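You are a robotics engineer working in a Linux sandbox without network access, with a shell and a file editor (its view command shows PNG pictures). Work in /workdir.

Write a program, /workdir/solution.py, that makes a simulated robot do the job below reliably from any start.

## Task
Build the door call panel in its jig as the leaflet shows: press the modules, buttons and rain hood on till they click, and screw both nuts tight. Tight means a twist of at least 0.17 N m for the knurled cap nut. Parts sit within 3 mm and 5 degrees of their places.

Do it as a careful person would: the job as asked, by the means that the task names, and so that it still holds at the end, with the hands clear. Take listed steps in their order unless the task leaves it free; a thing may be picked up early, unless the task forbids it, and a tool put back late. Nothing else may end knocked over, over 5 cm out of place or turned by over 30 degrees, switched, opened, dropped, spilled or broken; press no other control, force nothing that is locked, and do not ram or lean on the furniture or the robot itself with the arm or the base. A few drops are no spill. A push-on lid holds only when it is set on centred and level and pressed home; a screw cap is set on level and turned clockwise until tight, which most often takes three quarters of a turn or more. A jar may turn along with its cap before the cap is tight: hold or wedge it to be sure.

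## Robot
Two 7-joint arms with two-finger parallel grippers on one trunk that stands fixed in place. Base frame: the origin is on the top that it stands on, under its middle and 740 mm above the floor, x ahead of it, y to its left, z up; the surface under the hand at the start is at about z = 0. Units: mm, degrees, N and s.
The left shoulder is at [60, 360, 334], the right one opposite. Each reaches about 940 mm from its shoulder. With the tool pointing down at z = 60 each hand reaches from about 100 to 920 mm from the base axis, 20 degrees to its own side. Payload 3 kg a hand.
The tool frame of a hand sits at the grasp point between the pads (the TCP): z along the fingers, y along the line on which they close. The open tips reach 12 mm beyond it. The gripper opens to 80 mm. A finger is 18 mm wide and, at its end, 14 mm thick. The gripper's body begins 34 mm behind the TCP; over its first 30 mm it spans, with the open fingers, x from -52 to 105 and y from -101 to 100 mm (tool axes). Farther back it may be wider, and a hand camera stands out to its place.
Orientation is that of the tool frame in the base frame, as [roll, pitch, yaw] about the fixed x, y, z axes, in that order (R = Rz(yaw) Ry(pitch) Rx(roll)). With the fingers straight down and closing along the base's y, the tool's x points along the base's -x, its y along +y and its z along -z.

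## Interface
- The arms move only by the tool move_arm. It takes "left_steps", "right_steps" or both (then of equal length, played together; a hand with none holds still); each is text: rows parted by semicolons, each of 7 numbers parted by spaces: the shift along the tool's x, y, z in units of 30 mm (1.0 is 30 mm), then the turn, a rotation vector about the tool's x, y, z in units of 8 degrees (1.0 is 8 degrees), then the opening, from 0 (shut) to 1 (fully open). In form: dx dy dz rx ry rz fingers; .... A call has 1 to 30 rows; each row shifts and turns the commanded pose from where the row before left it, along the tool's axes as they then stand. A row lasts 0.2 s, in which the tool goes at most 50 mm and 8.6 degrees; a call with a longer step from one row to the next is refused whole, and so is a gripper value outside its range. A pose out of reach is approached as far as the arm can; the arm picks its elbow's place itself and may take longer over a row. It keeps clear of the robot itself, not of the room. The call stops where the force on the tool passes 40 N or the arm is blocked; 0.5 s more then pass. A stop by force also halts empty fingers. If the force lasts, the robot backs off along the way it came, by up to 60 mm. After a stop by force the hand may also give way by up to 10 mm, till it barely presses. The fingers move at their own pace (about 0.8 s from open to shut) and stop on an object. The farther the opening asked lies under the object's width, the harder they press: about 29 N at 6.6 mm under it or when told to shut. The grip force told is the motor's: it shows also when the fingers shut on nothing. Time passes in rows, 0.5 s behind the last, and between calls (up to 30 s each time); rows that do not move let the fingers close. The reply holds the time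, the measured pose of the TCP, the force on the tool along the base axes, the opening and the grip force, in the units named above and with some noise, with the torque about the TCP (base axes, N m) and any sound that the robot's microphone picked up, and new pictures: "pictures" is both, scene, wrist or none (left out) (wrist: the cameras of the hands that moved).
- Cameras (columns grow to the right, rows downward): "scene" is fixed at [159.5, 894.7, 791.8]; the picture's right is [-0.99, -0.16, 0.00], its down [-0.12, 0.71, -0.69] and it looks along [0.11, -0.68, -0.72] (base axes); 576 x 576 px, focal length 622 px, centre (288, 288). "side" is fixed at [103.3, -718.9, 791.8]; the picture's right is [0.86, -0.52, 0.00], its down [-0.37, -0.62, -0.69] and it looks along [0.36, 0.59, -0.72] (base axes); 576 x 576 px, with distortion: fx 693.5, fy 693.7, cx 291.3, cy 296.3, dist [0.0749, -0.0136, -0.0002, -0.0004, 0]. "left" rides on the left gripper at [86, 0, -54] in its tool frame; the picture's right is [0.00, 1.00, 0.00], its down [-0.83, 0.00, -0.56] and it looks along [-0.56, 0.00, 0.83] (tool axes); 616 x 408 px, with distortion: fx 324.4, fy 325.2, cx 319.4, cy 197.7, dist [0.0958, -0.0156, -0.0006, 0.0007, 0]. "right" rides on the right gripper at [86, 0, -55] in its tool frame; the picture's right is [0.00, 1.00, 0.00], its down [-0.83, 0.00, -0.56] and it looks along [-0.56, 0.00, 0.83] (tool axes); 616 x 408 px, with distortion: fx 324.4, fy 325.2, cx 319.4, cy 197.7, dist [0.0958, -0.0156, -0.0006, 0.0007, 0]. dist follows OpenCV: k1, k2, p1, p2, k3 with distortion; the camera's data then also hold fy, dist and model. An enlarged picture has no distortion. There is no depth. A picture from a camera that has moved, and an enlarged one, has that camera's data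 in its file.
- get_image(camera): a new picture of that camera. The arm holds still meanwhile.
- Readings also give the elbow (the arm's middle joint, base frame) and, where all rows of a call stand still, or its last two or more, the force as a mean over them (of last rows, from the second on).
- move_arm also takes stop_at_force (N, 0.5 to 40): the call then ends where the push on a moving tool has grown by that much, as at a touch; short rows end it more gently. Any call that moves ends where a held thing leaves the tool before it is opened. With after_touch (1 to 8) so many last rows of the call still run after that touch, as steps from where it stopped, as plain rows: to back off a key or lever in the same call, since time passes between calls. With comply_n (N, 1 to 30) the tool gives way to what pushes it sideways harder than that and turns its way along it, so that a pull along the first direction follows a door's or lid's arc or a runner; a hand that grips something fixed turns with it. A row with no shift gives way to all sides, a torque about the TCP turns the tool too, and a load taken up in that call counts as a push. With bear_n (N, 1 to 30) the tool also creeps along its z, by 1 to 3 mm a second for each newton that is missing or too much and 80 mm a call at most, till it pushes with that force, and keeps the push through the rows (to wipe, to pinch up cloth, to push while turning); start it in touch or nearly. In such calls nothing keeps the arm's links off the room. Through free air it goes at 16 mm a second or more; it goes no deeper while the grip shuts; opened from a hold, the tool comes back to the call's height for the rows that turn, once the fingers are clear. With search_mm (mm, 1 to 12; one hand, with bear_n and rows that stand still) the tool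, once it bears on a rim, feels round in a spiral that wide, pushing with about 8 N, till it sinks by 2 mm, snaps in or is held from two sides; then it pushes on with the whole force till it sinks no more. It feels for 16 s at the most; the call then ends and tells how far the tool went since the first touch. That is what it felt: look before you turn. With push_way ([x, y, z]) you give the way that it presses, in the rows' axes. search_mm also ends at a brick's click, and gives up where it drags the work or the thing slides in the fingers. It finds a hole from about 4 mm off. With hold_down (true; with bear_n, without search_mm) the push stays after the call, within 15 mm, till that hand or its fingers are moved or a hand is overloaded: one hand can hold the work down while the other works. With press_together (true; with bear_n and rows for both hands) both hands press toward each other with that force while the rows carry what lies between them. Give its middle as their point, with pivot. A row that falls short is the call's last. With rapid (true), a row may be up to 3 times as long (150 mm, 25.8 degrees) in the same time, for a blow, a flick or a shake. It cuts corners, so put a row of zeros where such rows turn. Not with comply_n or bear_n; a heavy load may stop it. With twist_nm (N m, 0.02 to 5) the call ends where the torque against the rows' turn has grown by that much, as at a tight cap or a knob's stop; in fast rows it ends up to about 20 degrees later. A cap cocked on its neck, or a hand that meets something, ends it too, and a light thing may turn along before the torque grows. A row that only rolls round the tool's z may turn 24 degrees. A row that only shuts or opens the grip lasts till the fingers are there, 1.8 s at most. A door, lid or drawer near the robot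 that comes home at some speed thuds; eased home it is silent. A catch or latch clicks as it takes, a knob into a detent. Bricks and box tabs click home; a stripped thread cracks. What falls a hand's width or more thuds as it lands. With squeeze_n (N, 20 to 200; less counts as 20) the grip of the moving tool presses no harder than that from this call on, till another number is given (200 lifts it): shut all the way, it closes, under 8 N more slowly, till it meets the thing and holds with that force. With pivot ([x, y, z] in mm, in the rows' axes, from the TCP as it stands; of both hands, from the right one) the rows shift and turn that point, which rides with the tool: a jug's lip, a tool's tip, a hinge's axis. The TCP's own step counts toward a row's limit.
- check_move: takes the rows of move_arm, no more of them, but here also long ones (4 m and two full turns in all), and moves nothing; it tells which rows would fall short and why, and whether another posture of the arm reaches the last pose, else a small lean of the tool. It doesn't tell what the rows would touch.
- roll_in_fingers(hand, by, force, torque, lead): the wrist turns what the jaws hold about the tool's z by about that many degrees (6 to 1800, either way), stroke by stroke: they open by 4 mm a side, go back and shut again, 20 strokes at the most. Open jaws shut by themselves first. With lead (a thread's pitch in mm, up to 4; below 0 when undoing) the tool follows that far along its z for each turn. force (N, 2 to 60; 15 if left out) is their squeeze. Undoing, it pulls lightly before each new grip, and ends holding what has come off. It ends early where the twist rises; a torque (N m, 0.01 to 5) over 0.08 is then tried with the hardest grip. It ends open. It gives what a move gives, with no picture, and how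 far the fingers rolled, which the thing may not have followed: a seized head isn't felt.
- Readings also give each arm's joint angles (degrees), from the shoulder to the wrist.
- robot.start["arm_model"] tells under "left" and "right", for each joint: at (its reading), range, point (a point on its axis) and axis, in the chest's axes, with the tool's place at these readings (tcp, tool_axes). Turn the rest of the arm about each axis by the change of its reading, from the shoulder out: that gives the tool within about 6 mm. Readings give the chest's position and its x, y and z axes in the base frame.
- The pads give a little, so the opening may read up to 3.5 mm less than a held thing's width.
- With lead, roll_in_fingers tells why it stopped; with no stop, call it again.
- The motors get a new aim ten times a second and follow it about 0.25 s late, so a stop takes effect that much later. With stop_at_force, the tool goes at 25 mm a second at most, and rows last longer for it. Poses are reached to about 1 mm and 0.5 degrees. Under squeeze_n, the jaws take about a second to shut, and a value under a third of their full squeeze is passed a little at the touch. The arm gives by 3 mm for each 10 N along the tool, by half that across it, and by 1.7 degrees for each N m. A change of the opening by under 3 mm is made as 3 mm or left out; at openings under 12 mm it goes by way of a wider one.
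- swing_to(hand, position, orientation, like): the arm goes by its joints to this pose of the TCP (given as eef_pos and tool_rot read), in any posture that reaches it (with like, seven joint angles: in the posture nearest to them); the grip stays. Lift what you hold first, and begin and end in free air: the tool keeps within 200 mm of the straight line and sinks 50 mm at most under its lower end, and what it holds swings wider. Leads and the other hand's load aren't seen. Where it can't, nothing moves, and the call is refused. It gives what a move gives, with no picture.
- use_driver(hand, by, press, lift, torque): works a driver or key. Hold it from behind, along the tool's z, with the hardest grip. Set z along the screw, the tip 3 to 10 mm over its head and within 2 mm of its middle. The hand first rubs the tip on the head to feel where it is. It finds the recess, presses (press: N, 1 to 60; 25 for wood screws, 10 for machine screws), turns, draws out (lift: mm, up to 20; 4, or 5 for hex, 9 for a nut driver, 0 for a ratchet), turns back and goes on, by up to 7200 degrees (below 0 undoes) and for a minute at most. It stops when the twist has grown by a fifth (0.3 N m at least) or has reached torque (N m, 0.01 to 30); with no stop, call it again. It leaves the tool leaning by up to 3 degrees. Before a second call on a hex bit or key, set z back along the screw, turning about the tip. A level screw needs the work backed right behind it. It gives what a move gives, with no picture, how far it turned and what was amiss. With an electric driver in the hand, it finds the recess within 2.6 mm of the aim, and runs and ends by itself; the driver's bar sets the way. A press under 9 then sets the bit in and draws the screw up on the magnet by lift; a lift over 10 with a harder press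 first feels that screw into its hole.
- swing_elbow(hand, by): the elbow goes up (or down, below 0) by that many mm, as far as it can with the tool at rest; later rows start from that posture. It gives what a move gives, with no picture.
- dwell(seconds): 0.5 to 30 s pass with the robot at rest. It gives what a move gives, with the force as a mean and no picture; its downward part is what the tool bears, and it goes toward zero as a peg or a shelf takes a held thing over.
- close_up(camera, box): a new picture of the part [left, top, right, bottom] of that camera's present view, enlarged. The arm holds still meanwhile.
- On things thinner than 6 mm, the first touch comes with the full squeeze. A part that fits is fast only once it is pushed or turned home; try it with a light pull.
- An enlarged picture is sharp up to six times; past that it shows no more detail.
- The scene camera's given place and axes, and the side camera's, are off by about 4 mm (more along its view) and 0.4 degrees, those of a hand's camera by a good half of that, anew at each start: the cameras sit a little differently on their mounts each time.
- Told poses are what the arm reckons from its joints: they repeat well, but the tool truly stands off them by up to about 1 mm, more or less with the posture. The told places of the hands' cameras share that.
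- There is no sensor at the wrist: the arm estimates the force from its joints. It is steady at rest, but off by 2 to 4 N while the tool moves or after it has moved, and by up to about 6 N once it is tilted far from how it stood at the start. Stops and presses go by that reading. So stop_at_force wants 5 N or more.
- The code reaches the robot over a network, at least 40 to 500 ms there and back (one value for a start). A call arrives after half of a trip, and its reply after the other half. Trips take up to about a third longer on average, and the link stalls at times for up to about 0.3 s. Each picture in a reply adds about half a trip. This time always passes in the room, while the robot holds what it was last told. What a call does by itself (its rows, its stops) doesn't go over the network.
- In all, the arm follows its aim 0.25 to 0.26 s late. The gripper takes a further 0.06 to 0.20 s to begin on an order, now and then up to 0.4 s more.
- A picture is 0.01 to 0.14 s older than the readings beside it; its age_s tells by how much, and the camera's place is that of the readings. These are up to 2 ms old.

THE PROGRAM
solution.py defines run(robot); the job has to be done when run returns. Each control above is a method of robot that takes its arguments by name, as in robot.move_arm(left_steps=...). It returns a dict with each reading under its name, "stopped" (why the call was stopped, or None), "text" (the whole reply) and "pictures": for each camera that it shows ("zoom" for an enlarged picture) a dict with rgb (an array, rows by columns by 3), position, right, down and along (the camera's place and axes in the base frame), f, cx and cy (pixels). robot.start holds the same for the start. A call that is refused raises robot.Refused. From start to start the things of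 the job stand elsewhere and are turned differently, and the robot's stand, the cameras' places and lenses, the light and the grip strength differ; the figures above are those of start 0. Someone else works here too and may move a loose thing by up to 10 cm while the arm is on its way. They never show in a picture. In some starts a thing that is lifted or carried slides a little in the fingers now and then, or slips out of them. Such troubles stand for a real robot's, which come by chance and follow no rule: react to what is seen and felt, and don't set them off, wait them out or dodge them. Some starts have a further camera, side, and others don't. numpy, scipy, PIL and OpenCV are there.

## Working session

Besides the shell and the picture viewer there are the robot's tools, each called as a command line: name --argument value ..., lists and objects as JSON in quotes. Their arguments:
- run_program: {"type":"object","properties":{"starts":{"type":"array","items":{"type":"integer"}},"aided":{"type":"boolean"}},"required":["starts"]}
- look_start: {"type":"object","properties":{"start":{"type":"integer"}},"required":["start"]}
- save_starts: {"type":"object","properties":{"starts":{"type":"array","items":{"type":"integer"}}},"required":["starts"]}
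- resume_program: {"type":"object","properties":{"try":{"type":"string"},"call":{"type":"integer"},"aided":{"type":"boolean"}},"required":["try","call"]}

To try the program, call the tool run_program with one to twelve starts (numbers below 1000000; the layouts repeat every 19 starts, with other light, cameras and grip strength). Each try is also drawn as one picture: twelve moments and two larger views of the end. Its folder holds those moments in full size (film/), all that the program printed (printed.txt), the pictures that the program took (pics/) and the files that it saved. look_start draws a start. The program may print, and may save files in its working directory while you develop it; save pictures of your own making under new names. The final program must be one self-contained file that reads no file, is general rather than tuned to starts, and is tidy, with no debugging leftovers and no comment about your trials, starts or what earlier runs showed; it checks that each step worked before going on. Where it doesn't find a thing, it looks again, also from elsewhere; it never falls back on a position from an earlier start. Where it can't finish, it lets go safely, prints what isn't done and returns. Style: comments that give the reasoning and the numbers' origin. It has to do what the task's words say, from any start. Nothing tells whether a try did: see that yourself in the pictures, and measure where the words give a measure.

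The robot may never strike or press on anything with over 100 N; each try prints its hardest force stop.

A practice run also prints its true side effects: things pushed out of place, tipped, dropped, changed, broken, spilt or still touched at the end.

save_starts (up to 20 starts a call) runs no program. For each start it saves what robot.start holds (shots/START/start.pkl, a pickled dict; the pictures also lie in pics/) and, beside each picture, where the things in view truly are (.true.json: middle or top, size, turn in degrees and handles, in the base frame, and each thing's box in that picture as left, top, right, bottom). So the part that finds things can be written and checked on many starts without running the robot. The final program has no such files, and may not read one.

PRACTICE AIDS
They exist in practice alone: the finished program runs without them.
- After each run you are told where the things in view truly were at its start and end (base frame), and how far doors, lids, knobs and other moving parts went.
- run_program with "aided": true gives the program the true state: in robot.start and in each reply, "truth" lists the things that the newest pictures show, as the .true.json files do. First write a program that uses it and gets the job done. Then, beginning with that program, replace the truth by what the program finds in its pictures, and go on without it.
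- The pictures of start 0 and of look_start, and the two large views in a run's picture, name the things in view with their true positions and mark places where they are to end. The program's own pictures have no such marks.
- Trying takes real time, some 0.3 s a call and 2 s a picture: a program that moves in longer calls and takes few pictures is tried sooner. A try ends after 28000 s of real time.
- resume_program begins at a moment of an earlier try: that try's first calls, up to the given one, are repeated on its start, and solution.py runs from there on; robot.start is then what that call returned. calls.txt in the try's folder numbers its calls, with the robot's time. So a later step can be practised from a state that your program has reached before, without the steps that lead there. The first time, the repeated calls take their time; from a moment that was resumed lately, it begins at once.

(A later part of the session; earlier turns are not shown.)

```bash
cd /workdir; cat src/10_geometry.py src/20_shapes.py
```

```text
import collections
import contextlib
import functools
import itertools
import math

import cv2
import numpy as np
from scipy import ndimage
from scipy.spatial import ConvexHull, cKDTree
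from scipy.spatial.distance import cdist
from scipy.spatial.transform import Rotation


# ---------------------------------------------------------------------------------------------
# Poses: 4 x 4 matrices, in mm and degrees
# ---------------------------------------------------------------------------------------------

def shift(x=0.0, y=0.0, z=0.0):
    T = np.eye(4)
    T[:3, 3] = x, y, z
    return T


def turn(x=0.0, y=0.0, z=0.0):
    """The turn by a rotation vector."""
    T = np.eye(4)
    T[:3, :3] = Rotation.from_rotvec([x, y, z], degrees=True).as_matrix()
    return T


def inverse(T):
    U = np.eye(4)
    U[:3, :3] = T[:3, :3].T
    U[:3, 3] = -T[:3, :3].T @ T[:3, 3]
    return U


def apply(T, points):
    return np.asarray(points, float) @ T[:3, :3].T + T[:3, 3]


def rotvec(T):
    return Rotation.from_matrix(T[:3, :3]).as_rotvec(degrees=True)


def nudge(T, step, centre=None):
    """T shifted by step[:3] and turned by step[3:] about a centre, both along the base axes."""
    centre = T[:3, 3] if centre is None else centre
    return shift(*(centre + step[:3])) @ turn(*step[3:]) @ shift(*-centre) @ T


def difference(A, B):
    """The nudge that takes pose A to pose B."""
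    return np.r_[B[:3, 3] - A[:3, 3], rotvec(B @ inverse(A))]


def apart(A, B):
    """Distance and angle between two poses."""
    step = difference(A, B)
    return norm(step[:3]), norm(step[3:])


def norm(v):
    return float(np.linalg.norm(v))


def heading(v):
    return math.degrees(math.atan2(v[1], v[0]))


def on_table(x, y, yaw):
    return shift(x, y, 0) @ turn(z=yaw)


# ---------------------------------------------------------------------------------------------
# Shapes of the things, measured in calibrated close-ups from several sides. x runs along the
# panel from its orange end, z = 0 is each thing's underside.
# ---------------------------------------------------------------------------------------------

# How each paint looks from above, once a picture is balanced so that the mat looks as given.
PAINTS = {
    'mat': (68, 102, 133), 'cream': (186, 179, 157), 'paper': (178, 173, 162),
    'white': (193, 190, 184), 'grey': (113, 113, 113), 'steel': (94, 100, 110),
    'black': (36, 36, 36), 'orange': (185, 95, 45), 'pcb': (25, 70, 38), 'brass': (150, 112, 22),
    'red': (160, 32, 32), 'yellow': (194, 155, 30), 'green': (35, 105, 52), 'blue': (30, 68, 142),
}


def rectangle(x0, x1, y0, y1, z):
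    return [(x0, y0, z), (x1, y0, z), (x1, y1, z), (x0, y1, z)]


def circle(x, y, r, z, n=20):
    return [(x + r * math.cos(a), y + r * math.sin(a), z) for a in np.arange(n) * 2 * math.pi / n]


class Shape:
    """Coloured convex solids, and the lines that show on them as edges in a picture."""

    def __init__(self):
        self.solids, self.lines, self.pinches = [], [], []
        self.symmetries = [np.eye(4)]

    def solid(self, colour, corners):
        self.solids.append((colour, np.array(corners, float)))

    def line(self, *points):
        self.lines += [np.array(pair, float) for pair in zip(points, points[1:])]

    def loop(self, points):
        self.line(*points, points[0])

    def box(self, colour, x0, x1, y0, y1, z0, z1, chamfer=0.0, edges='top sides'):
        """A box with its top edges chamfered; `edges` names those that show well."""
        (x0, x1), (y0, y1), c = sorted((x0, x1)), sorted((y0, y1)), chamfer
        foot, rim = rectangle(x0, x1, y0, y1, z0), rectangle(x0, x1, y0, y1, z1 - c)
        top = rectangle(x0 + c, x1 - c, y0 + c, y1 - c, z1)
        self.solid(colour, foot + rim + top)
        if 'top' in edges:
            self.loop(rim)
            if c:
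                self.loop(top)
        if 'foot' in edges:
            self.loop(foot)
        if 'sides' in edges:
            for pair in zip(foot, rim):
                self.line(*pair)

    def peg(self, colour, x, y, r, z0, z1):
        self.solid(colour, circle(x, y, r, z0, 12) + circle(x, y, r, z1, 12))

    def pinch(self, axis, x0, x1, y0, y1, z0, z1, offsets=(0,), cost=0.0):
        """A block that the jaws can close on along an axis, at its middle or so far beside it."""
        self.pinches.append((axis, np.array([[x0, y0, z0], [x1, y1, z1]]), offsets, cost))

    def finish(self, spacing):
        """Sample the lines and the faces, and keep each solid as its planes for ray casting."""
        points, tangents, owners = [], [], []
        for i, (a, b) in enumerate(self.lines):
            n = max(1, round(norm(b - a) / spacing))
            points += list(a + np.outer((np.arange(n) + 0.5) / n, b - a))
            tangents += [(b - a) / norm(b - a)] * n
            owners += [i] * n
        self.points, self.tangents, self.owners = map(np.array, (points, tangents, owners))
        hulls = [ConvexHull(corners) for _, corners in self.solids]
        self.planes = [np.unique(hull.equations.round(6), axis=0) for hull in hulls]
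        self.corners = np.vstack([corners for _, corners in self.solids])
        self.bounds = np.column_stack([self.corners.min(0), self.corners.max(0)])[None]
        self.middle, self.size = self.bounds[0].mean(1), np.ptp(self.corners, axis=0)
        self.is_long = self.size[0] > 200

        rng, rows = np.random.default_rng(0), []
        for (paint, corners), hull in zip(self.solids, hulls):
            faces = corners[hull.simplices]
            areas = np.linalg.norm(np.cross(*(faces[:, 1:] - faces[:, :1]).swapaxes(0, 1)), axis=1) / 2
            i = np.searchsorted(areas.cumsum(), np.arange(0, hull.area - 1e-6, 3 * spacing ** 2))
            spots = (rng.dirichlet([1, 1, 1], len(i))[..., None] * faces[i]).sum(1)
            rows.append(np.c_[spots, hull.equations[i, :3], [list(PAINTS).index(paint)] * len(i)])
        rows = rng.permutation(np.vstack(rows))      # so that any first few are a fair sample
        for planes in self.planes:
            outside = rows[:, :3] + 0.2 * rows[:, 3:6]
            rows = rows[(outside @ planes[:, :3].T + planes[:, 3]).max(1) > 0]
        self.skin, self.normals, self.paints = rows[:, :3], rows[:, 3:6], rows[:, 6].astype(int)
        self.bulk = np.vstack([self.skin, self.corners, self.points])
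        return self

    def rests(self):
        """The ways to lie on the table, upright first, each with the middle over the origin."""
        rests = []
        for R in (np.eye(4), turn(y=90), turn(y=-90), turn(x=90), turn(x=-90), turn(x=180)):
            if not any(np.allclose((R @ S)[2], T[2] * [1, 1, 1, 0])
                       for S in self.symmetries for T in rests):
                x, y, _ = apply(R, self.middle)
                rests.append(shift(-x, -y, -apply(R, self.corners)[:, 2].min()) @ R)
        return rests

    def hides(self, eye, points):
        """Which points a solid covers, seen from the eye (both in the shape's own frame)."""
        hidden = np.zeros(len(points), bool)
        for planes in self.planes:
            # The solids are shrunk a little, so that none hides its own edges.
            height = planes[:, :3] @ eye + planes[:, 3] + 0.08
            rate = (points - eye) @ planes[:, :3].T
            t = -height / np.where(np.abs(rate) < 1e-9, 1e-9, rate)
            enter = np.where(rate < -1e-9, t, 0).max(1)
            hidden |= enter < np.where(rate >= -1e-9, t, 1).min(1).clip(max=1)
        return hidden


def joined(items):
    """One shape for the edges of several (shape, pose) that move together."""
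    s = Shape()
    s.points = np.vstack([apply(T, shape.points) for shape, T in items])
    s.tangents = np.vstack([shape.tangents @ T[:3, :3].T for shape, T in items])
    s.planes = [planes @ inverse(T) for shape, T in items for planes in shape.planes]
    s.middle = s.points.mean(0)
    return s


# Per module: its place along the panel, its length, its colour, and the length of its header.
MODULES = {
    'camera': (-98.5, 30, 'black', 12),
    'speaker': (-60.5, 36, 'grey', 16),
    'red': (-8.5, 18, 'red', 20),
    'yellow': (13.5, 18, 'yellow', 20),
    'green': (35.5, 18, 'green', 20),
    'blue': (57.5, 18, 'blue', 20),
    'reader': (92.5, 40, 'white', 22),
}
STUD_X = 129.5
BLOCK_X = -29.5


def jig_shape():
    s = Shape()
    s.box('cream', -170.5, 170.5, -42.3, 42.3, 0, 10, 1.6, edges='')
    for a in (-1, 1):
        s.line((-168, 42.3 * a, 8.4), (168, 42.3 * a, 8.4))
        s.line((170.5 * a, -40, 8.4), (170.5 * a, 40, 8.4))
        profile = [(0, 10), (0, 15), (3, 18), (8, 18), (8, 10)]     # a stop, with its lead-in
        ends = [[((142.8 + d) * a, y, z) for d, z in profile] for y in (-18, 18)]
        s.solid('cream' if a > 0 else 'orange', ends[0] + ends[1])
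        s.loop([ends[0][2], ends[0][3], ends[1][3], ends[1][2]])
        if a < 0:
            s.loop(rectangle(-142.8, -150.8, -18, 18, 10))
            s.line(ends[0][1], ends[1][1])
        for b in (-1, 1):
            ends = [[(x * a, (24.8 + d) * b, z) for d, z in profile] for x in (80, 115.2)]
            s.solid('cream', ends[0] + ends[1])
            s.line(ends[0][2], ends[0][3], ends[1][3], ends[1][2])
            s.line(ends[0][1], ends[1][1])
            s.loop(circle(160.5 * a, 32.3 * b, 4.4, 10.5, 8))
    s.loop(circle(84.5, 0, 3.8, 13.5, 12))
    return s.finish(2.0)


def backplate_shape():
    s = Shape()
    s.box('grey', -142, 142, -24, 24, 0, 4, edges='')
    for a in (-1, 1):
        s.box('grey' if a > 0 else 'orange', 121 * a, 142 * a, -24, 24, 4, 16, edges='top')
        profile = [(0, 4), (0, 14.8), (1.2, 16), (3, 16), (3, 4)]     # a wall, with its lead-in
        s.solid('grey', [(x, (21 + d) * a, z) for d, z in profile for x in (-121, 121)])
        s.solid('grey', [((118 + d) * a, y, z) for d, z in profile for y in (-21, 21)])
        s.box('grey', -118, 118, 17 * a, 21 * a, 4, 10, edges='')
        for y, z in ((24, 16), (17, 10), (17, 4)):
            s.line((-118, y * a, z), (118, y * a, z))
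        s.peg('grey', STUD_X * a, 0, 3, 16, 43)
        s.loop(circle(STUD_X * a, 0, 2, 43, 8))
    s.loop(rectangle(-119.2, 119.2, -22.2, 22.2, 16))
    s.loop(rectangle(-118, 118, -21, 21, 14.8))
    s.loop(circle(84.5, 0, 6, 4))
    s.line((BLOCK_X - 3, 21, 15), (BLOCK_X - 3, 17.7, 15), (BLOCK_X + 3, 17.7, 15),
           (BLOCK_X + 3, 21, 15))
    s.pinch('y', -142, 142, -24, 24, 0, 16, (0, -20, 20, -40, 40, -60, 60))
    return s.finish(2.0)


def board_shape():
    s = Shape()
    s.box('pcb', -117.5, 117.5, -20.5, 20.5, 0, 1.6, edges='')
    for z in (0, 1.6):
        s.line((BLOCK_X + 4, 17, z), (BLOCK_X + 4, 20.5, z), (117.5, 20.5, z), (117.5, -20.5, z),
               (-117.5, -20.5, z), (-117.5, 20.5, z), (BLOCK_X - 4, 20.5, z), (BLOCK_X - 4, 17, z))
    s.box('orange', BLOCK_X - 6, BLOCK_X + 6, -14, 14, 1.6, 16.6, edges='top foot sides')
    for x, _, colour, length in MODULES.values():
        s.box(colour, x - 3.5, x + 3.5, -length / 2, length / 2, 1.6, 7.1, 1.5, 'top foot')
    s.pinch('y', BLOCK_X - 6, BLOCK_X + 6, -14, 14, 1.6, 16.6)
    s.pinch('x', BLOCK_X - 6, BLOCK_X + 6, -14, 14, 1.6, 16.6, cost=1.0)
    return s.finish(2.0)


def fascia_shape():
    s = Shape()
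    bars = [-118]
    for x, length, _, _ in MODULES.values():
        window = [x - length / 2 - 0.75, x + length / 2 + 0.75]
        s.loop(rectangle(*window, -15.75, 15.75, 19.5))
        bars += window
    for x0, x1 in zip(bars[::2], bars[1::2] + [118]):
        s.box('steel', x0, x1, -15.75, 15.75, 17, 19.5, edges='')
    for a in (-1, 1):
        s.box('steel', -142, 142, 21.5 * a, 24 * a, 0, 17, edges='')
        s.box('steel', -118, 118, 15.75 * a, 24 * a, 17, 19.5, edges='')
        s.box('steel', 118 * a, 142 * a, -24, 24, 0, 19.5, edges='top')
        s.line((-118, 24 * a, 19.5), (118, 24 * a, 19.5))
        s.line((-142, 24 * a, 17), (142, 24 * a, 17))
        s.loop(circle(STUD_X * a, 0, 3.6, 19.5, 16))
    s.pinch('y', -142, 142, -24, 24, 0, 19.5, (0, -20, 20, -40, 40, -60, 60))
    return s.finish(2.0)


def module_shape(name):
    _, length, colour, _ = MODULES[name]
    s, a = Shape(), length / 2
    s.symmetries.append(turn(z=180))
    s.box('black', -a, a, -15, 15, 0, 6, edges='top foot sides')
    s.box('pcb', -a, a, -15, 15, 6, 7.6, edges='top')
    s.box(colour, -a, a, -15, 15, 7.6, 25, 1.5)
    if name == 'camera':
        for r in (9, 11.5):
            s.loop(circle(0, 0, r, 25.5, 24))
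    elif name == 'speaker':
        for i in range(-3, 4):
            half = 10.5 - abs(i)
            s.loop(rectangle(4.2 * i - 0.9, 4.2 * i + 0.9, -half, half, 25))
    elif name == 'reader':
        for r in (3, 4, 6.5, 7.5, 10.2, 11.2):
            s.loop(circle(0, 0, r, 25, 24))
    else:
        s.loop(circle(0, 0, 6.2, 25.3))
        for b in (-1, 1):
            s.loop(rectangle(-5.5, 5.5, 9.5 * b, 11.3 * b, 25))
        s.loop(rectangle(-4.8, 4.8, -11.3, 11.3, 0))
    s.pinch('y', -a, a, -15, 15, 0, 23.5, (0, -a / 3, a / 3))
    s.pinch('x', -a, a, -15, 15, 0, 23.5, (0, -7, 7, -13, 13), cost=0.3)
    s.pinch('z', -a, a, -14, 14, 0, 25, (0, -5, 5), cost=0.6)
    return s.finish(1.2)


def nut_shape():
    s = Shape()
    s.symmetries = [turn(z=a) for a in range(0, 360, 30)]
    s.solid('brass', circle(0, 0, 11.5, 0) + circle(0, 0, 11.5, 11.5) + circle(0, 0, 10, 13))
    for r, z in ((3, 0), (11.6, 0), (11.6, 11.5), (10, 13)):
        s.loop(circle(0, 0, r, z, 30))
    s.pinch('y', -5, 5, -11.3, 11.3, 0, 12)
    return s.finish(1.2)


def hood_shape():
    s = Shape()
    s.box('black', -27.5, -24.5, -27.5, 27.5, 0, 33, edges='')
    for z in (0, 33):
        s.line((-24.5, -24.5, z), (-24.5, 24.5, z))
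        s.line((-27.5, -27.5, z), (-27.5, 27.5, z))
    for a in (-1, 1):
        profile = [(-27.5, 0), (27.5, 0), (27.5, 18), (2.5, 33), (-27.5, 33)]
        s.solid('black', [(x, y * a, z) for x, z in profile for y in (24.5, 27.5)])
        s.loop([(x, 27.5 * a, z) for x, z in profile])
        s.line(*[(max(x, -24.5), 24.5 * a, z) for x, z in profile])
        s.box('black', -24.5, 25.5, 20.5 * a, 24.5 * a, 9, 12, edges='')
        for z in (9, 12):
            s.line((-24.5, 20.5 * a, z), (25.5, 20.5 * a, z), (25.5, 24.5 * a, z))
        for z in (0, 18):
            s.line((27.5, 24.5 * a, z), (27.5, 27.5 * a, z))
        s.pinch('y', -20, 6, 26 * a - 1.5, 26 * a + 1.5, 12, 33, (0, -7, 7), cost=2.5)
    s.pinch('y', -27.5, 14, -27.5, 27.5, 0, 33, (0, -10, 10))
    s.pinch('x', -27.5, -24.5, -20, 20, 12, 33, (0, -8, 8), cost=2.0)
    return s.finish(1.5)


def leaflet_shape():
    """A sheet that leans back at 60 degrees on its base plate; it faces -y."""
    s = Shape()
    ends = [[(x, 56.5, 265), (x, -96.5, 1), (x, 96.5, 1)] for x in (-210, 210)]
    s.solid('paper', ends[0] + ends[1])
    s.line(*ends[0])
    s.line(*ends[1])
    s.line(ends[0][1], ends[1][1])
    return s.finish(6.0)


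def fingers_shape(gap):
    """The two fingers in the tool frame, with the straight edges of their black pads."""
    s = Shape()
    for side in (-1, 1):
        def at(x, y, z):
            return x, side * (gap / 2 + y), z
        s.solid('black', [at(x, y, z) for x in (-7.6, 9) for y in (0, 14.3) for z in (-6, 9.5)])
        s.solid('white', [at(x, y, z) for x in (-10, 10) for y, z in (
            (8.5, -6.1), (16, -6.1), (16, -34), (27, -34))])
        s.line(at(9, 9.45, 8), at(9, 9.45, -4.5))
        s.line(at(9, 14.3, 8), at(9, 14.3, -4.5))
        s.line(at(9, 1.5, 9.5), at(9, 13.5, 9.5))
        s.line(at(-7.6, 1.5, -6), at(-7.6, 7, -6))
        s.line(at(-5, 8, -6), at(7, 8, -6))
    return s.finish(1.0)


SHAPES = {'jig': jig_shape(), 'backplate': backplate_shape(), 'board': board_shape(),
          'fascia': fascia_shape(), 'nut': nut_shape(), 'hood': hood_shape(),
          'leaflet': leaflet_shape(),
          **{name: module_shape(name) for name in MODULES}}
```

```bash
cd /workdir; cut -c1-600 /tmp/d1.txt /tmp/d2.txt; ls runs | tail -5; ps aux | grep dry | head
```

```text
0 T28 sw185 blu r 11.3 w30 l-30/45>(110,100) | blu r 1.8 w30 l0/0 !!carry: the right arm stopped on its way: None
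1 T40 sw286 boa l 6.4 w11 l30/30 | fas r 1.1 w48 l-15/-15 !!carry: the right arm stopped on its way: None
2 T34 sw221 gre r 5.5 w30 l45/-30>(510,-280) !!carry: the right arm stopped on its way: None | blu r 9.9 w30 l0/0>(500,-373) | hoo r 1.1 w55 l-15/-15 !!pick: the right arm cannot reach down there
3 T65 sw232 gre l 10.9 w25 l0/0>(97,-160) | blu l 10.0 w30 l45/-30>(390,-140) !!carry: the left arm stopped on its way: None | blu l 10.0 w30 l45/-30>(390,-140) !!carry: the left arm stopped on its way: None | blu l 10.0 w30 l45/-30>(390,-140) | hoo r 2.7 w55 l15/15 !!seat: the right arm cannot reach down there | hoo r 2.7 w55 l-15/-15 !!pick: the right arm cannot reach down there | hoo r 4.1 w55 l15/15 !!pick: the right arm cannot reach down there | hoo r 4.2 w55 l15/15 !!seat: the right arm cannot reach down there | hoo r 4.2 w55 l-15/-15 !!pick: the right arm cannot reach down there | hood 
4 T92 sw262 boa l 9.1 w11 l-30/-30 !!pick: the left arm cannot reach down there | boa l 9.1 w11 l30/30 !!pick: the left arm cannot reach down there | boa l 10.2 w28 l30/30>(610,40) | cam r 5.2 w29 l-15/-15 | spe r 4.0 w30 l-30/-30 !!carry: the right arm stopped on its way: None | spe r 4.0 w30 l30/30 !!carry: the right arm stopped on its way: None | spe r 5.5 w30 l-30/-30 !!carry: the right arm stopped on its way: None | spe r 5.5 w30 l30/30 !!carry: the right arm stopped on its way: None | spe r 7.0 w30 l-30/-30 !!carry: the right arm stopped on its way: None | spe r 7.0 w30 l30/30 !!carry: t
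5 T54 sw211 boa l 8.0 w11 l-30/-30 | cam r 5.2 w29 l-15/-15 | red r 13.0 w30 l-15/-15>(476,-10) | red r 9.3 w30 l45/-30>(470,0) | fas l 4.2 w48 l0/0 !!seat: the left arm cannot reach down there | fas l 4.2 w48 l0/0 !!seat: the left arm cannot reach down there | nut r 7.8 w22 l0/0 | hoo r 5.6 w3 l-15/-15
6 T37 sw206 boa l 5.6 w28 l0/0 !!seat: the left arm cannot reach down there | boa l 5.6 w28 l0/0 !!seat: the left arm cannot reach down there | boa l 6.0 w11 l15/15 !!seat: the left arm cannot reach down there | boa l 6.3 w11 l0/0 !!seat: the left arm cannot reach down there | boa l 6.3 w11 l-15/-15 !!seat: the left arm cannot reach down there | boa l 7.1 w28 l0/0 !!seat: the left arm cannot reach down there | board FAILED | blu r 5.6 w30 l-30/45>(490,-320) !!carry: the right arm stopped on its way: None | blu r 5.6 w30 l-30/45>(490,-320) !!carry: the right arm stopped on its way: None
7 T155 sw267 yel l 9.1 w30 l0/0>(420,-133) | nut r 5.4 w22 l-15/-15 | hoo r 6.0 w2 l0/0 !!carry: the right arm stopped on its way: None | hoo r 6.5 w3 l0/0 !!seat: the right arm stopped on its way: None | hoo r 7.2 w3 l15/15 !!carry: the right arm stopped on its way: None | hoo r 7.5 w2 l0/0 !!carry: the right arm stopped on its way: None | hoo r 7.6 w2 l15/15
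8 T46 sw225 cam r 5.2 w29 l-15/-15 | yel l 12.3 w25 l-15/-15>(380,-93) | nut r 7.8 w22 l0/0 | hoo r 5.8 w3 l-15/-15
18 T33 sw206 red r 0.4 w30 l0/0 !!seat: the right arm stopped on its way: None | nut r 4.9 w22 l-15/-15 !!pick: the right arm cannot reach down there | nut r 4.9 w22 l15/15 !!pick: the right arm cannot reach down there | nut r 4.9 w22 l-15/-15 !!pick: the right arm cannot reach down there | nut r 4.9 w22 l15/15 !!pick: the right arm cannot reach down there | nut r 4.9 w22 l15/15 !!pick: the right arm cannot reach down there | nut r 4.9 w22 l-15/-15 !!pick: the right arm cannot reach down there | nut FAILED
17 T116 sw274 boa l 12.6 w28 l30/30>(90,160) | cam r 5.2 w29 l-15/-15 !!carry: the right arm stopped on its way: None | cam r 5.8 w29 l15/15 !!carry: the right arm stopped on its way: None | cam r 6.7 w29 l-15/-15 !!carry: the right arm stopped on its way: None | cam r 7.3 w29 l15/15 !!carry: the right arm stopped on its way: None | cam l 7.5 w29 l30/30 | spe r 4.0 w30 l-30/-30 !!carry: the right arm stopped on its way: None | spe r 4.0 w30 l30/30 !!carry: the right arm stopped on its way: None | spe r 5.5 w30 l-30/-30 !!carry: the right arm stopped on its way: None | spe r 5.5 w30 l30/30 !!ca
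16 T69 sw317 cam r 5.2 w29 l-15/-15 | spe r 5.4 w30 l-30/-30 | yel r 0.5 w30 l0/0 !!seat: the right arm stopped on its way: None | gre r 9.6 w25 l0/0>(600,-53) | fas r 1.7 w48 l0/0 !!carry: the right arm stopped on its way: None | nut r 7.8 w22 l0/0 | hoo r 5.6 w3 l-15/-15
15 T111 sw433 boa r 3.5 w28 l0/0 !!carry: the right arm stopped on its way: None | boa r 3.5 w28 l0/0 !!carry: the right arm stopped on its way: None | boa r 3.7 w11 l0/0 !!carry: the right arm stopped on its way: None | boa r 4.2 w11 l0/0 !!carry: the right arm stopped on its way: None | boa r 5.0 w28 l0/0 !!carry: the right arm stopped on its way: None | board FAILED | cam r 5.8 w29 l-15/-15 | spe r 5.2 w30 l-30/-30 !!carry: the right arm stopped on its way: None | spe r 5.2 w30 l30/30 !!carry: the right arm stopped on its way: None | spe r 6.7 w30 l-30/-30 !!carry: the right arm stopped on 
14 T78 sw280 cam r 5.2 w29 l-15/-15 | spe r 4.0 w30 l30/30 !!carry: the right arm stopped on its way: None | spe r 4.0 w30 l-30/-30 !!carry: the right arm stopped on its way: None | spe r 5.5 w30 l30/30 !!carry: the right arm stopped on its way: None | spe r 5.5 w30 l-30/-30 !!carry: the right arm stopped on its way: None | spe r 7.0 w30 l30/30 !!carry: the right arm stopped on its way: None | speaker FAILED | gre r 7.5 w30 l-30/45>(270,-20) !!pick: the right arm cannot reach down there | gre l 8.0 w30 l-30/45>(270,-20) !!pick: the left arm cannot reach down there | gre r 9.0 w30 l-30/45>(270,
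13 T102 sw199 boa l 10.4 w11 l30/30 !!seat: the left arm cannot reach down there | boa l 10.4 w11 l-30/-30 !!seat: the left arm cannot reach down there | boa l 11.9 w11 l30/30 !!seat: the left arm cannot reach down there | boa l 11.9 w11 l-30/-30 !!seat: the left arm cannot reach down there | boa l 13.4 w11 l30/30 !!seat: the left arm cannot reach down there | boa l 13.4 w11 l-30/-30 !!seat: the left arm cannot reach down there | board FAILED | cam r 5.8 w29 l-15/-15 | spe r 5.5 w30 l-15/-15 | red l 6.5 w30 l45/-30>(570,-280) !!carry: the left arm stopped on its way: None | red l 6.5 w30 l45/-
031_start1
031_start1007
031_start18
031_start4
032_start18
agent     6282  0.0  0.0   4320  2652 ?        S    23:32   0:00 grep dry
```

```bash
cd /workdir; cat src/30_fit.py src/35_search.py
```

```text
# ---------------------------------------------------------------------------------------------
# Fitting a shape's edges to pictures
# ---------------------------------------------------------------------------------------------

def camera_pose(picture):
    T = shift(*picture['position'])
    axes = np.column_stack([picture[key] for key in ('right', 'down', 'along')])
    T[:3, :3] = Rotation.from_matrix(axes).as_matrix()
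    return T


class View:
    """An undistorted picture with its camera's pose (x right, y down, z along the view)."""

    def __init__(self, picture, pose, mat=None):
        self.rgb = np.asarray(picture['rgb'])
        self.f = picture['f']
        self.centre = np.array([picture['cx'], picture['cy']]) - 0.5    # pixel middles at integers
        self.pose = pose
        self.mat = mat_colour(self.rgb) if mat is None else mat
        self.blockers = []      # (shape, pose) of what is known to stand in the picture
        self.robot = np.zeros((0, 4))       # spheres round the robot's links: x, y, z, radius
        self.smooth = cv2.GaussianBlur(self.rgb.astype(np.float32), (0, 0), 0.8)

    def paints(self):
        return paint_maps(self.smooth, self.mat)

    def hidden(self):
        """The pixels that the robot and the blockers take up."""
        v, u = np.indices(self.rgb.shape[:2])[:, ::4, ::4]
        rays = np.dstack([u - self.centre[0], v - self.centre[1], np.full(u.shape, self.f)])
        centres = apply(inverse(self.pose), self.robot[:, :3])
        along = (rays / np.linalg.norm(rays, axis=2, keepdims=True) @ centres.T).clip(min=0)
        hit = (np.square(centres).sum(1) - along ** 2 < self.robot[:, 3] ** 2).any(2)
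        return (cv2.resize(hit.astype(np.uint8), self.rgb.shape[1::-1]) > 0) | self.covered(self.blockers, 2)

    def open_paints(self):
        """The paint maps with a border; there and where the robot hides things, any paint may be."""
        maps = np.where(self.hidden[..., None], 0.3, self.paints)
        return np.pad(maps, ((1, 1), (1, 1), (0, 0)), constant_values=0.3)

    @property
    def eye(self):
        return self.pose[:3, 3]

    def project(self, points):
        p = apply(inverse(self.pose), points)
        return self.f * p[..., :2] / np.maximum(p[..., 2:], 1.0) + self.centre

    def ground(self, uv, z=0.0):
        """Where the rays through some pixels meet a level plane."""
        rays = np.c_[(uv - self.centre) / self.f, np.ones(len(uv))] @ self.pose[:3, :3].T
        return self.eye + rays * (z - self.eye[2]) / np.minimum(rays[:, 2:], -0.05)

    def inside(self, uv, margin=0):
        rows, cols = self.rgb.shape[:2]
        return ((uv >= margin) & (uv <= np.array([cols, rows]) - 1 - margin)).all(-1)

    def covered(self, items, grow=1):
        """The pixels that some (shape, pose) take up."""
        mask = np.zeros(self.rgb.shape[:2], np.uint8)
        for shape, T in items:
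            for _, corners in shape.solids:
                uv = self.project(apply(T, corners)).clip(-9000, 9000).round().astype(np.int32)
                cv2.fillConvexPoly(mask, cv2.convexHull(uv), 1)
        return cv2.dilate(mask, None, iterations=grow) > 0

    def visible(self, shape, T):
        """Indices of the shape's edge points that this view shows."""
        points = apply(T, shape.points)
        index = np.flatnonzero(self.inside(self.project(points), 4))
        for other, U in [(shape, T), *self.blockers]:
            back = inverse(U)
            index = index[~other.hides(apply(back, self.eye), apply(back, points[index]))]
        return index


def sample(image, uv):
    """Bilinear samples of an image at an n x m x 2 array of pixel places."""
    uv = uv.astype(np.float32)
    return cv2.remap(image, uv[..., 0], uv[..., 1], cv2.INTER_LINEAR,
                     borderMode=cv2.BORDER_REPLICATE)


class Profiles:
    """The picture's edges that run beside a shape's edge points, up to `reach` mm off.

    Per point: `jacobian`, how a nudge of the shape about the centre moves it across its edge;
    `places` (mm across) and `strengths` (0 to 1) of the edges found that way, pixel by pixel.
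    """

    def __init__(self, view, shape, T, index, reach, centre):
        points = apply(T, shape.points[index])
        uv = view.project(points)
        along = view.project(points + 0.1 * shape.tangents[index] @ T[:3, :3].T) - uv
        self.scale = view.f / np.maximum((points - view.eye) @ view.pose[:3, 2], 1.0)   # px per mm
        length = np.linalg.norm(along, axis=1) + 1e-9
        along /= length[:, None]
        across = along[:, ::-1] * [-1, 1]
        slant = (across * (uv - view.centre)).sum(1, keepdims=True) / view.f
        direction = np.hstack([across, -slant]) @ view.pose[:3, :3].T
        self.jacobian = np.hstack([direction, np.cross(points - centre, direction) * math.pi / 180])

        n = int(np.clip(reach * self.scale.max(), 3, 120)) + 2
        steps = np.arange(-n, n + 1.0)
        grid = uv[:, None] + across[:, None] * steps[None, :, None]
        before, here, after = (sample(view.smooth, grid + k * along[:, None]) for k in (-2, 0, 2))
        profile = (before + here + after) / 3
        slope = np.linalg.norm(profile[:, 2:] - profile[:, :-2], axis=2) / 2
        # An edge that crosses the model's at a wide angle belongs to something else.
        lengthwise = np.linalg.norm(after - before, axis=2)[:, 2:-2] / 4
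        left, peak, right = slope[:, :-2], slope[:, 1:-1], slope[:, 2:]
        is_peak = (peak > left) & (peak >= right) & (lengthwise < 0.7 * peak)
        is_peak &= (length > 0.02 * self.scale)[:, None]      # not seen end on
        fraction = 0.5 * (left - right) / np.minimum(left - 2 * peak + right, -1e-9)
        self.places = (steps[2:-2] + is_peak * fraction) / self.scale[:, None]
        # Contrast makes an edge as strong in the shade as in the light; the offset keeps the
        # grain in black areas from counting. Grain gives up to 0.015, real edges 0.04 and more.
        contrast = peak / (profile[:, 2:-2].mean(2) + 25)
        self.strengths = is_peak * contrast ** 3 / (contrast ** 3 + 0.03 ** 3)

    def support(self, nudges, tolerance):
        """For each nudge, the number of points that then lie on an edge."""
        sigma = max(tolerance * self.scale.mean(), 0.9)
        table = ndimage.gaussian_filter1d(self.strengths, sigma, mode='constant')
        table = np.pad(np.minimum(table * sigma * math.sqrt(2 * math.pi), 1), ((0, 0), (1, 1)))
        column = (nudges @ self.jacobian.T) * self.scale + table.shape[1] / 2
        return table[np.arange(len(table)), column.clip(0, table.shape[1] - 1).astype(int)].sum(1)

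    def nearest(self, tolerance):
        """Per point: the offset to the edges close by, a weight for it, and its support."""
        sigma = np.maximum(tolerance, 0.9 / self.scale)[:, None]
        belief = self.strengths * np.exp(-0.5 * (self.places / sigma) ** 2)
        total = belief.sum(1)
        return (belief * self.places).sum(1) / (total + 1e-9), total / (total + 0.15), belief.max(1)


def fit_pose(shape, guess, views, freedom, axes=np.eye(4)):
    """Pull a guessed pose onto the pictures' edges.

    freedom: how far the pose is likely to be off the guess, along and about the given axes.
    Gives the pose and the share of the visible edge points that lie on a picture's edge.
    """
    basis = np.kron(np.eye(2), axes[:3, :3]) * freedom      # x is the nudge in these units
    centre = apply(guess, shape.middle)

    def pose(x):
        return nudge(guess, basis @ x, centre)

    def profiles(x, shown, reach):
        return [Profiles(view, shape, pose(x), index, reach, centre + (basis @ x)[:3])
                for view, index in shown]

    def showing(x, most):
        shown = [(view, view.visible(shape, pose(x))) for view in views]
        return [(view, i[::len(i) // most + 1]) for view, i in shown if len(i) >= 8]

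    # Edges run side by side a millimetre or two apart, so the whole range is searched first:
    # the best of many random nudges breed ever closer ones.
    rng, shown = np.random.default_rng(0), showing(np.zeros(6), 250)
    if not shown:
        return guess, 0.0
    moves = np.vstack([p.jacobian for p in profiles(np.zeros(6), shown, 0)]) @ basis
    effect = np.sqrt(np.square(moves).mean(0)) + 1e-6
    tolerance, count = norm(effect), len(moves)
    found = profiles(np.zeros(6), shown, 3 * tolerance)
    x = np.vstack([np.zeros(6), rng.normal(0, 1, (1500, 6))])
    for tolerance in tolerance / np.array([4, 7, 12, 20]):
        merit = sum(p.support(x @ basis.T, tolerance) for p in found) / count
        best = x[np.argsort(0.004 * np.square(x).sum(1) - merit)[:40]]
        steps = rng.normal(0, 1, (20, *best.shape)) * np.minimum(tolerance / effect, 0.5)
        x = np.vstack([best, *(best + steps)])

    x = best[0]
    for tolerance in (max(2 * tolerance, 0.4), max(tolerance, 0.25), 0.2):
        shown = showing(x, 500)
        if not shown:
            return guess, 0.0
        for _ in range(3):
            A, b, support = np.eye(6), -x, []
            for p in profiles(x, shown, 2.5 * tolerance):
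                offset, weight, seen = p.nearest(tolerance)
                # Neighbouring points share their errors, so each counts for less than one.
                J, weight = p.jacobian @ basis, weight / (0.3 + 2 * tolerance) ** 2
                A, b = A + J.T @ (J * weight[:, None]), b + J.T @ (weight * offset)
                support.append(seen)
            x = x + np.linalg.solve(A, b)
    return pose(x), float(np.concatenate(support).mean())


# ---------------------------------------------------------------------------------------------
# Searching a picture for a shape
# ---------------------------------------------------------------------------------------------

def paint_template(shape, T, rim):
    """Sample points of a shape that lies as in a pose: rows of place, normal and paint.

    A rim of mat, so many mm outside the shape, keeps it from matching inside something larger.
    """
    up = T[2, :3]
    rows = np.c_[shape.skin, shape.normals, shape.paints][shape.normals @ up > -0.5]
    # Small patches of another paint tell the ends apart, so they get more than their share.
    groups = [rows[rows[:, 6] == paint] for paint in np.unique(rows[:, 6])]
    rows = [group[:min(90, int(2.5 * len(group) ** 0.5))] for group in groups]
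    if rim:
        level, height = np.delete(np.eye(3), np.abs(up).argmax(), 0), shape.size @ np.abs(up)
        for t in np.linspace(-0.9, 0.9, 12):
            for side in np.array([(1, t), (-1, t), (t, 1), (t, -1)]) @ level:
                # With this normal the point faces the eye unless the shape stands before it.
                normal = (np.trunc(side) * min(height, 25) / rim + up) / 2
                rows.append([np.r_[shape.middle + side * (shape.size / 2 + rim) - up * height / 2, normal, 0]])
    return np.vstack(rows).astype(np.float32)


def paint_scores(view, template, poses):
    """For each pose, the share of the template's points that show in their paint."""
    lens = np.array([[view.f, 0, view.centre[0] + 1.5], [0, view.f, view.centre[1] + 1.5], [0, 0, 1]])
    places = np.c_[template[:, :3], np.ones(len(template), np.float32)].T
    rows, cols, _ = view.open_paints.shape
    scores = []
    for T in np.array_split(poses, len(poses) // 2000 + 1):
        p = (lens @ (inverse(view.pose) @ T)[:, :3]).astype(np.float32).reshape(-1, 4) @ places
        depth = np.maximum(p[2::3], 1)
        u = (p[0::3] / depth).clip(0, cols - 1).astype(np.int32)
        v = (p[1::3] / depth).clip(0, rows - 1).astype(np.int32)
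        sight = np.einsum('nij,ni->nj', T[:, :3, :3], view.eye - T[:, :3, 3]).astype(np.float32)
        facing = np.maximum(sight @ template[:, 3:6].T, 0)
        fits = view.open_paints.ravel()[(v * cols + u) * len(PAINTS) + template[:, 6].astype(np.int32)]
        scores.append((fits * facing).sum(1) / (facing.sum(1) + 1e-6))
    return np.concatenate(scores)


def level_steps(steps):
    """Poses from rows of x, y and yaw."""
    T = np.tile(np.eye(4), (len(steps), 1, 1))
    c, s = np.cos(np.radians(steps[:, 2])), np.sin(np.radians(steps[:, 2]))
    T[:, 0, 0], T[:, 0, 1], T[:, 1, 0], T[:, 1, 1], T[:, :2, 3] = c, -s, s, c, steps[:, :2]
    return T


def paint_search(view, shape, rest, spots, pitch, count):
    """The best few (score, pose) of a resting shape over spots that lie `pitch` apart."""
    template = paint_template(shape, rest, 0.7 * pitch)
    reach = np.linalg.norm(apply(rest, shape.corners)[:, :2], axis=1).max()
    twist = min(30, math.degrees(1.5 * pitch / reach))
    turns = len(shape.symmetries) if abs(rest[2, 2]) > 0.9 else 1
    yaws = np.arange(0, 360 / turns, twist)
    steps = np.c_[np.repeat(spots[:, :2], len(yaws), 0), np.tile(yaws, len(spots))]

    def rate(steps):
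        return paint_scores(view, template, level_steps(steps) @ rest)

    def distinct(steps, scores, count):
        kept = []
        while len(kept) < count and scores.max(initial=0) > 0:
            kept.append(scores.argmax())
            off = steps - steps[kept[-1]]
            turned = np.abs((off[:, 2] * turns + 180) % 360 - 180) / turns
            scores = np.where((np.hypot(*off[:, :2].T) < reach / 2) & (turned < 35), 0, scores)
        return kept

    steps = steps[distinct(steps, rate(steps), 5 * count)]
    if not len(steps):
        return []
    around = np.array(list(itertools.product((0, -1, 1), repeat=3))) * [pitch, pitch, twist]
    for scale in (0.7, 0.5, 0.3, 0.15):
        tried = steps[:, None] + scale * around
        scores = rate(tried.reshape(-1, 3)).reshape(len(steps), -1)
        steps, scores = tried[np.arange(len(steps)), scores.argmax(1)], scores.max(1)
    return [(scores[i], level_steps(steps)[i] @ rest) for i in distinct(steps, scores, count)]


def lying(shape, error):
    """The freedom of a thing on the table whose ends are known to so many mm."""
    return [error, error, 0.5, 0.1, 0.1, min(120 * error / shape.size.max(), 8)]


def confirm(view, shape, guess):
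    """Fit a guess to the edges; gives (score, pose), where paint and edges must both agree."""
    T, support = fit_pose(shape, guess, [view], lying(shape, 2.5))
    paint = paint_scores(view, paint_template(shape, T, 4), T[None])[0]
    return paint * (1 + support) / 2, T


def oddness(shape, rest):
    """Things mostly lie as low as they can, and seldom upside down."""
    heights = [apply(T, shape.corners)[:, 2].max() for T in (rest, *shape.rests)]
    return 0.005 * (heights[0] - min(heights)) + 0.12 * (rest[2, 2] < -0.5)


def identify(view, kinds, spots, pitch, rests=slice(None)):
    """What may lie at some spots: (score, kind, pose) for the likeliest few, the best first."""
    rough = [(score - oddness(SHAPES[kind], rest), kind, rest, T)
             for kind in kinds for rest in SHAPES[kind].rests[rests]
             for score, T in paint_search(view, SHAPES[kind], rest, spots, pitch, 2)]
    rough.sort(key=lambda entry: -entry[0])
    found = []
    for rank, (_, kind, rest, guess) in enumerate(rough[:10]):
        shape = SHAPES[kind]
        # Paint tells little of a thing's turn, so the best guesses are tried turned too.
        yaws = (0, 180) if shape.is_long else (0, -22, 22, 45, -90, 90, 180)
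        for yaw in yaws if rank < 2 else (0,):
            turned = nudge(guess, np.r_[0, 0, 0, 0, 0, yaw], apply(guess, shape.middle))
            score, T = confirm(view, shape, turned)
            found.append((score - oddness(shape, rest), kind, T))
    return sorted(found, key=lambda entry: -entry[0])


def fit_mount(view):
    """How a hand's camera truly sits on the tool, from where the fingertips show in its picture."""
    (fingers, tool), view.blockers = view.blockers[0], []
    # Mounts are off by about 1.5 mm across the view, 2.5 mm along it, and 0.2 degrees.
    seen, support = fit_pose(fingers, tool, [view], [2, 2, 3, 0.2, 0.2, 0.2], view.pose)
    return inverse(seen) @ view.pose, support
```

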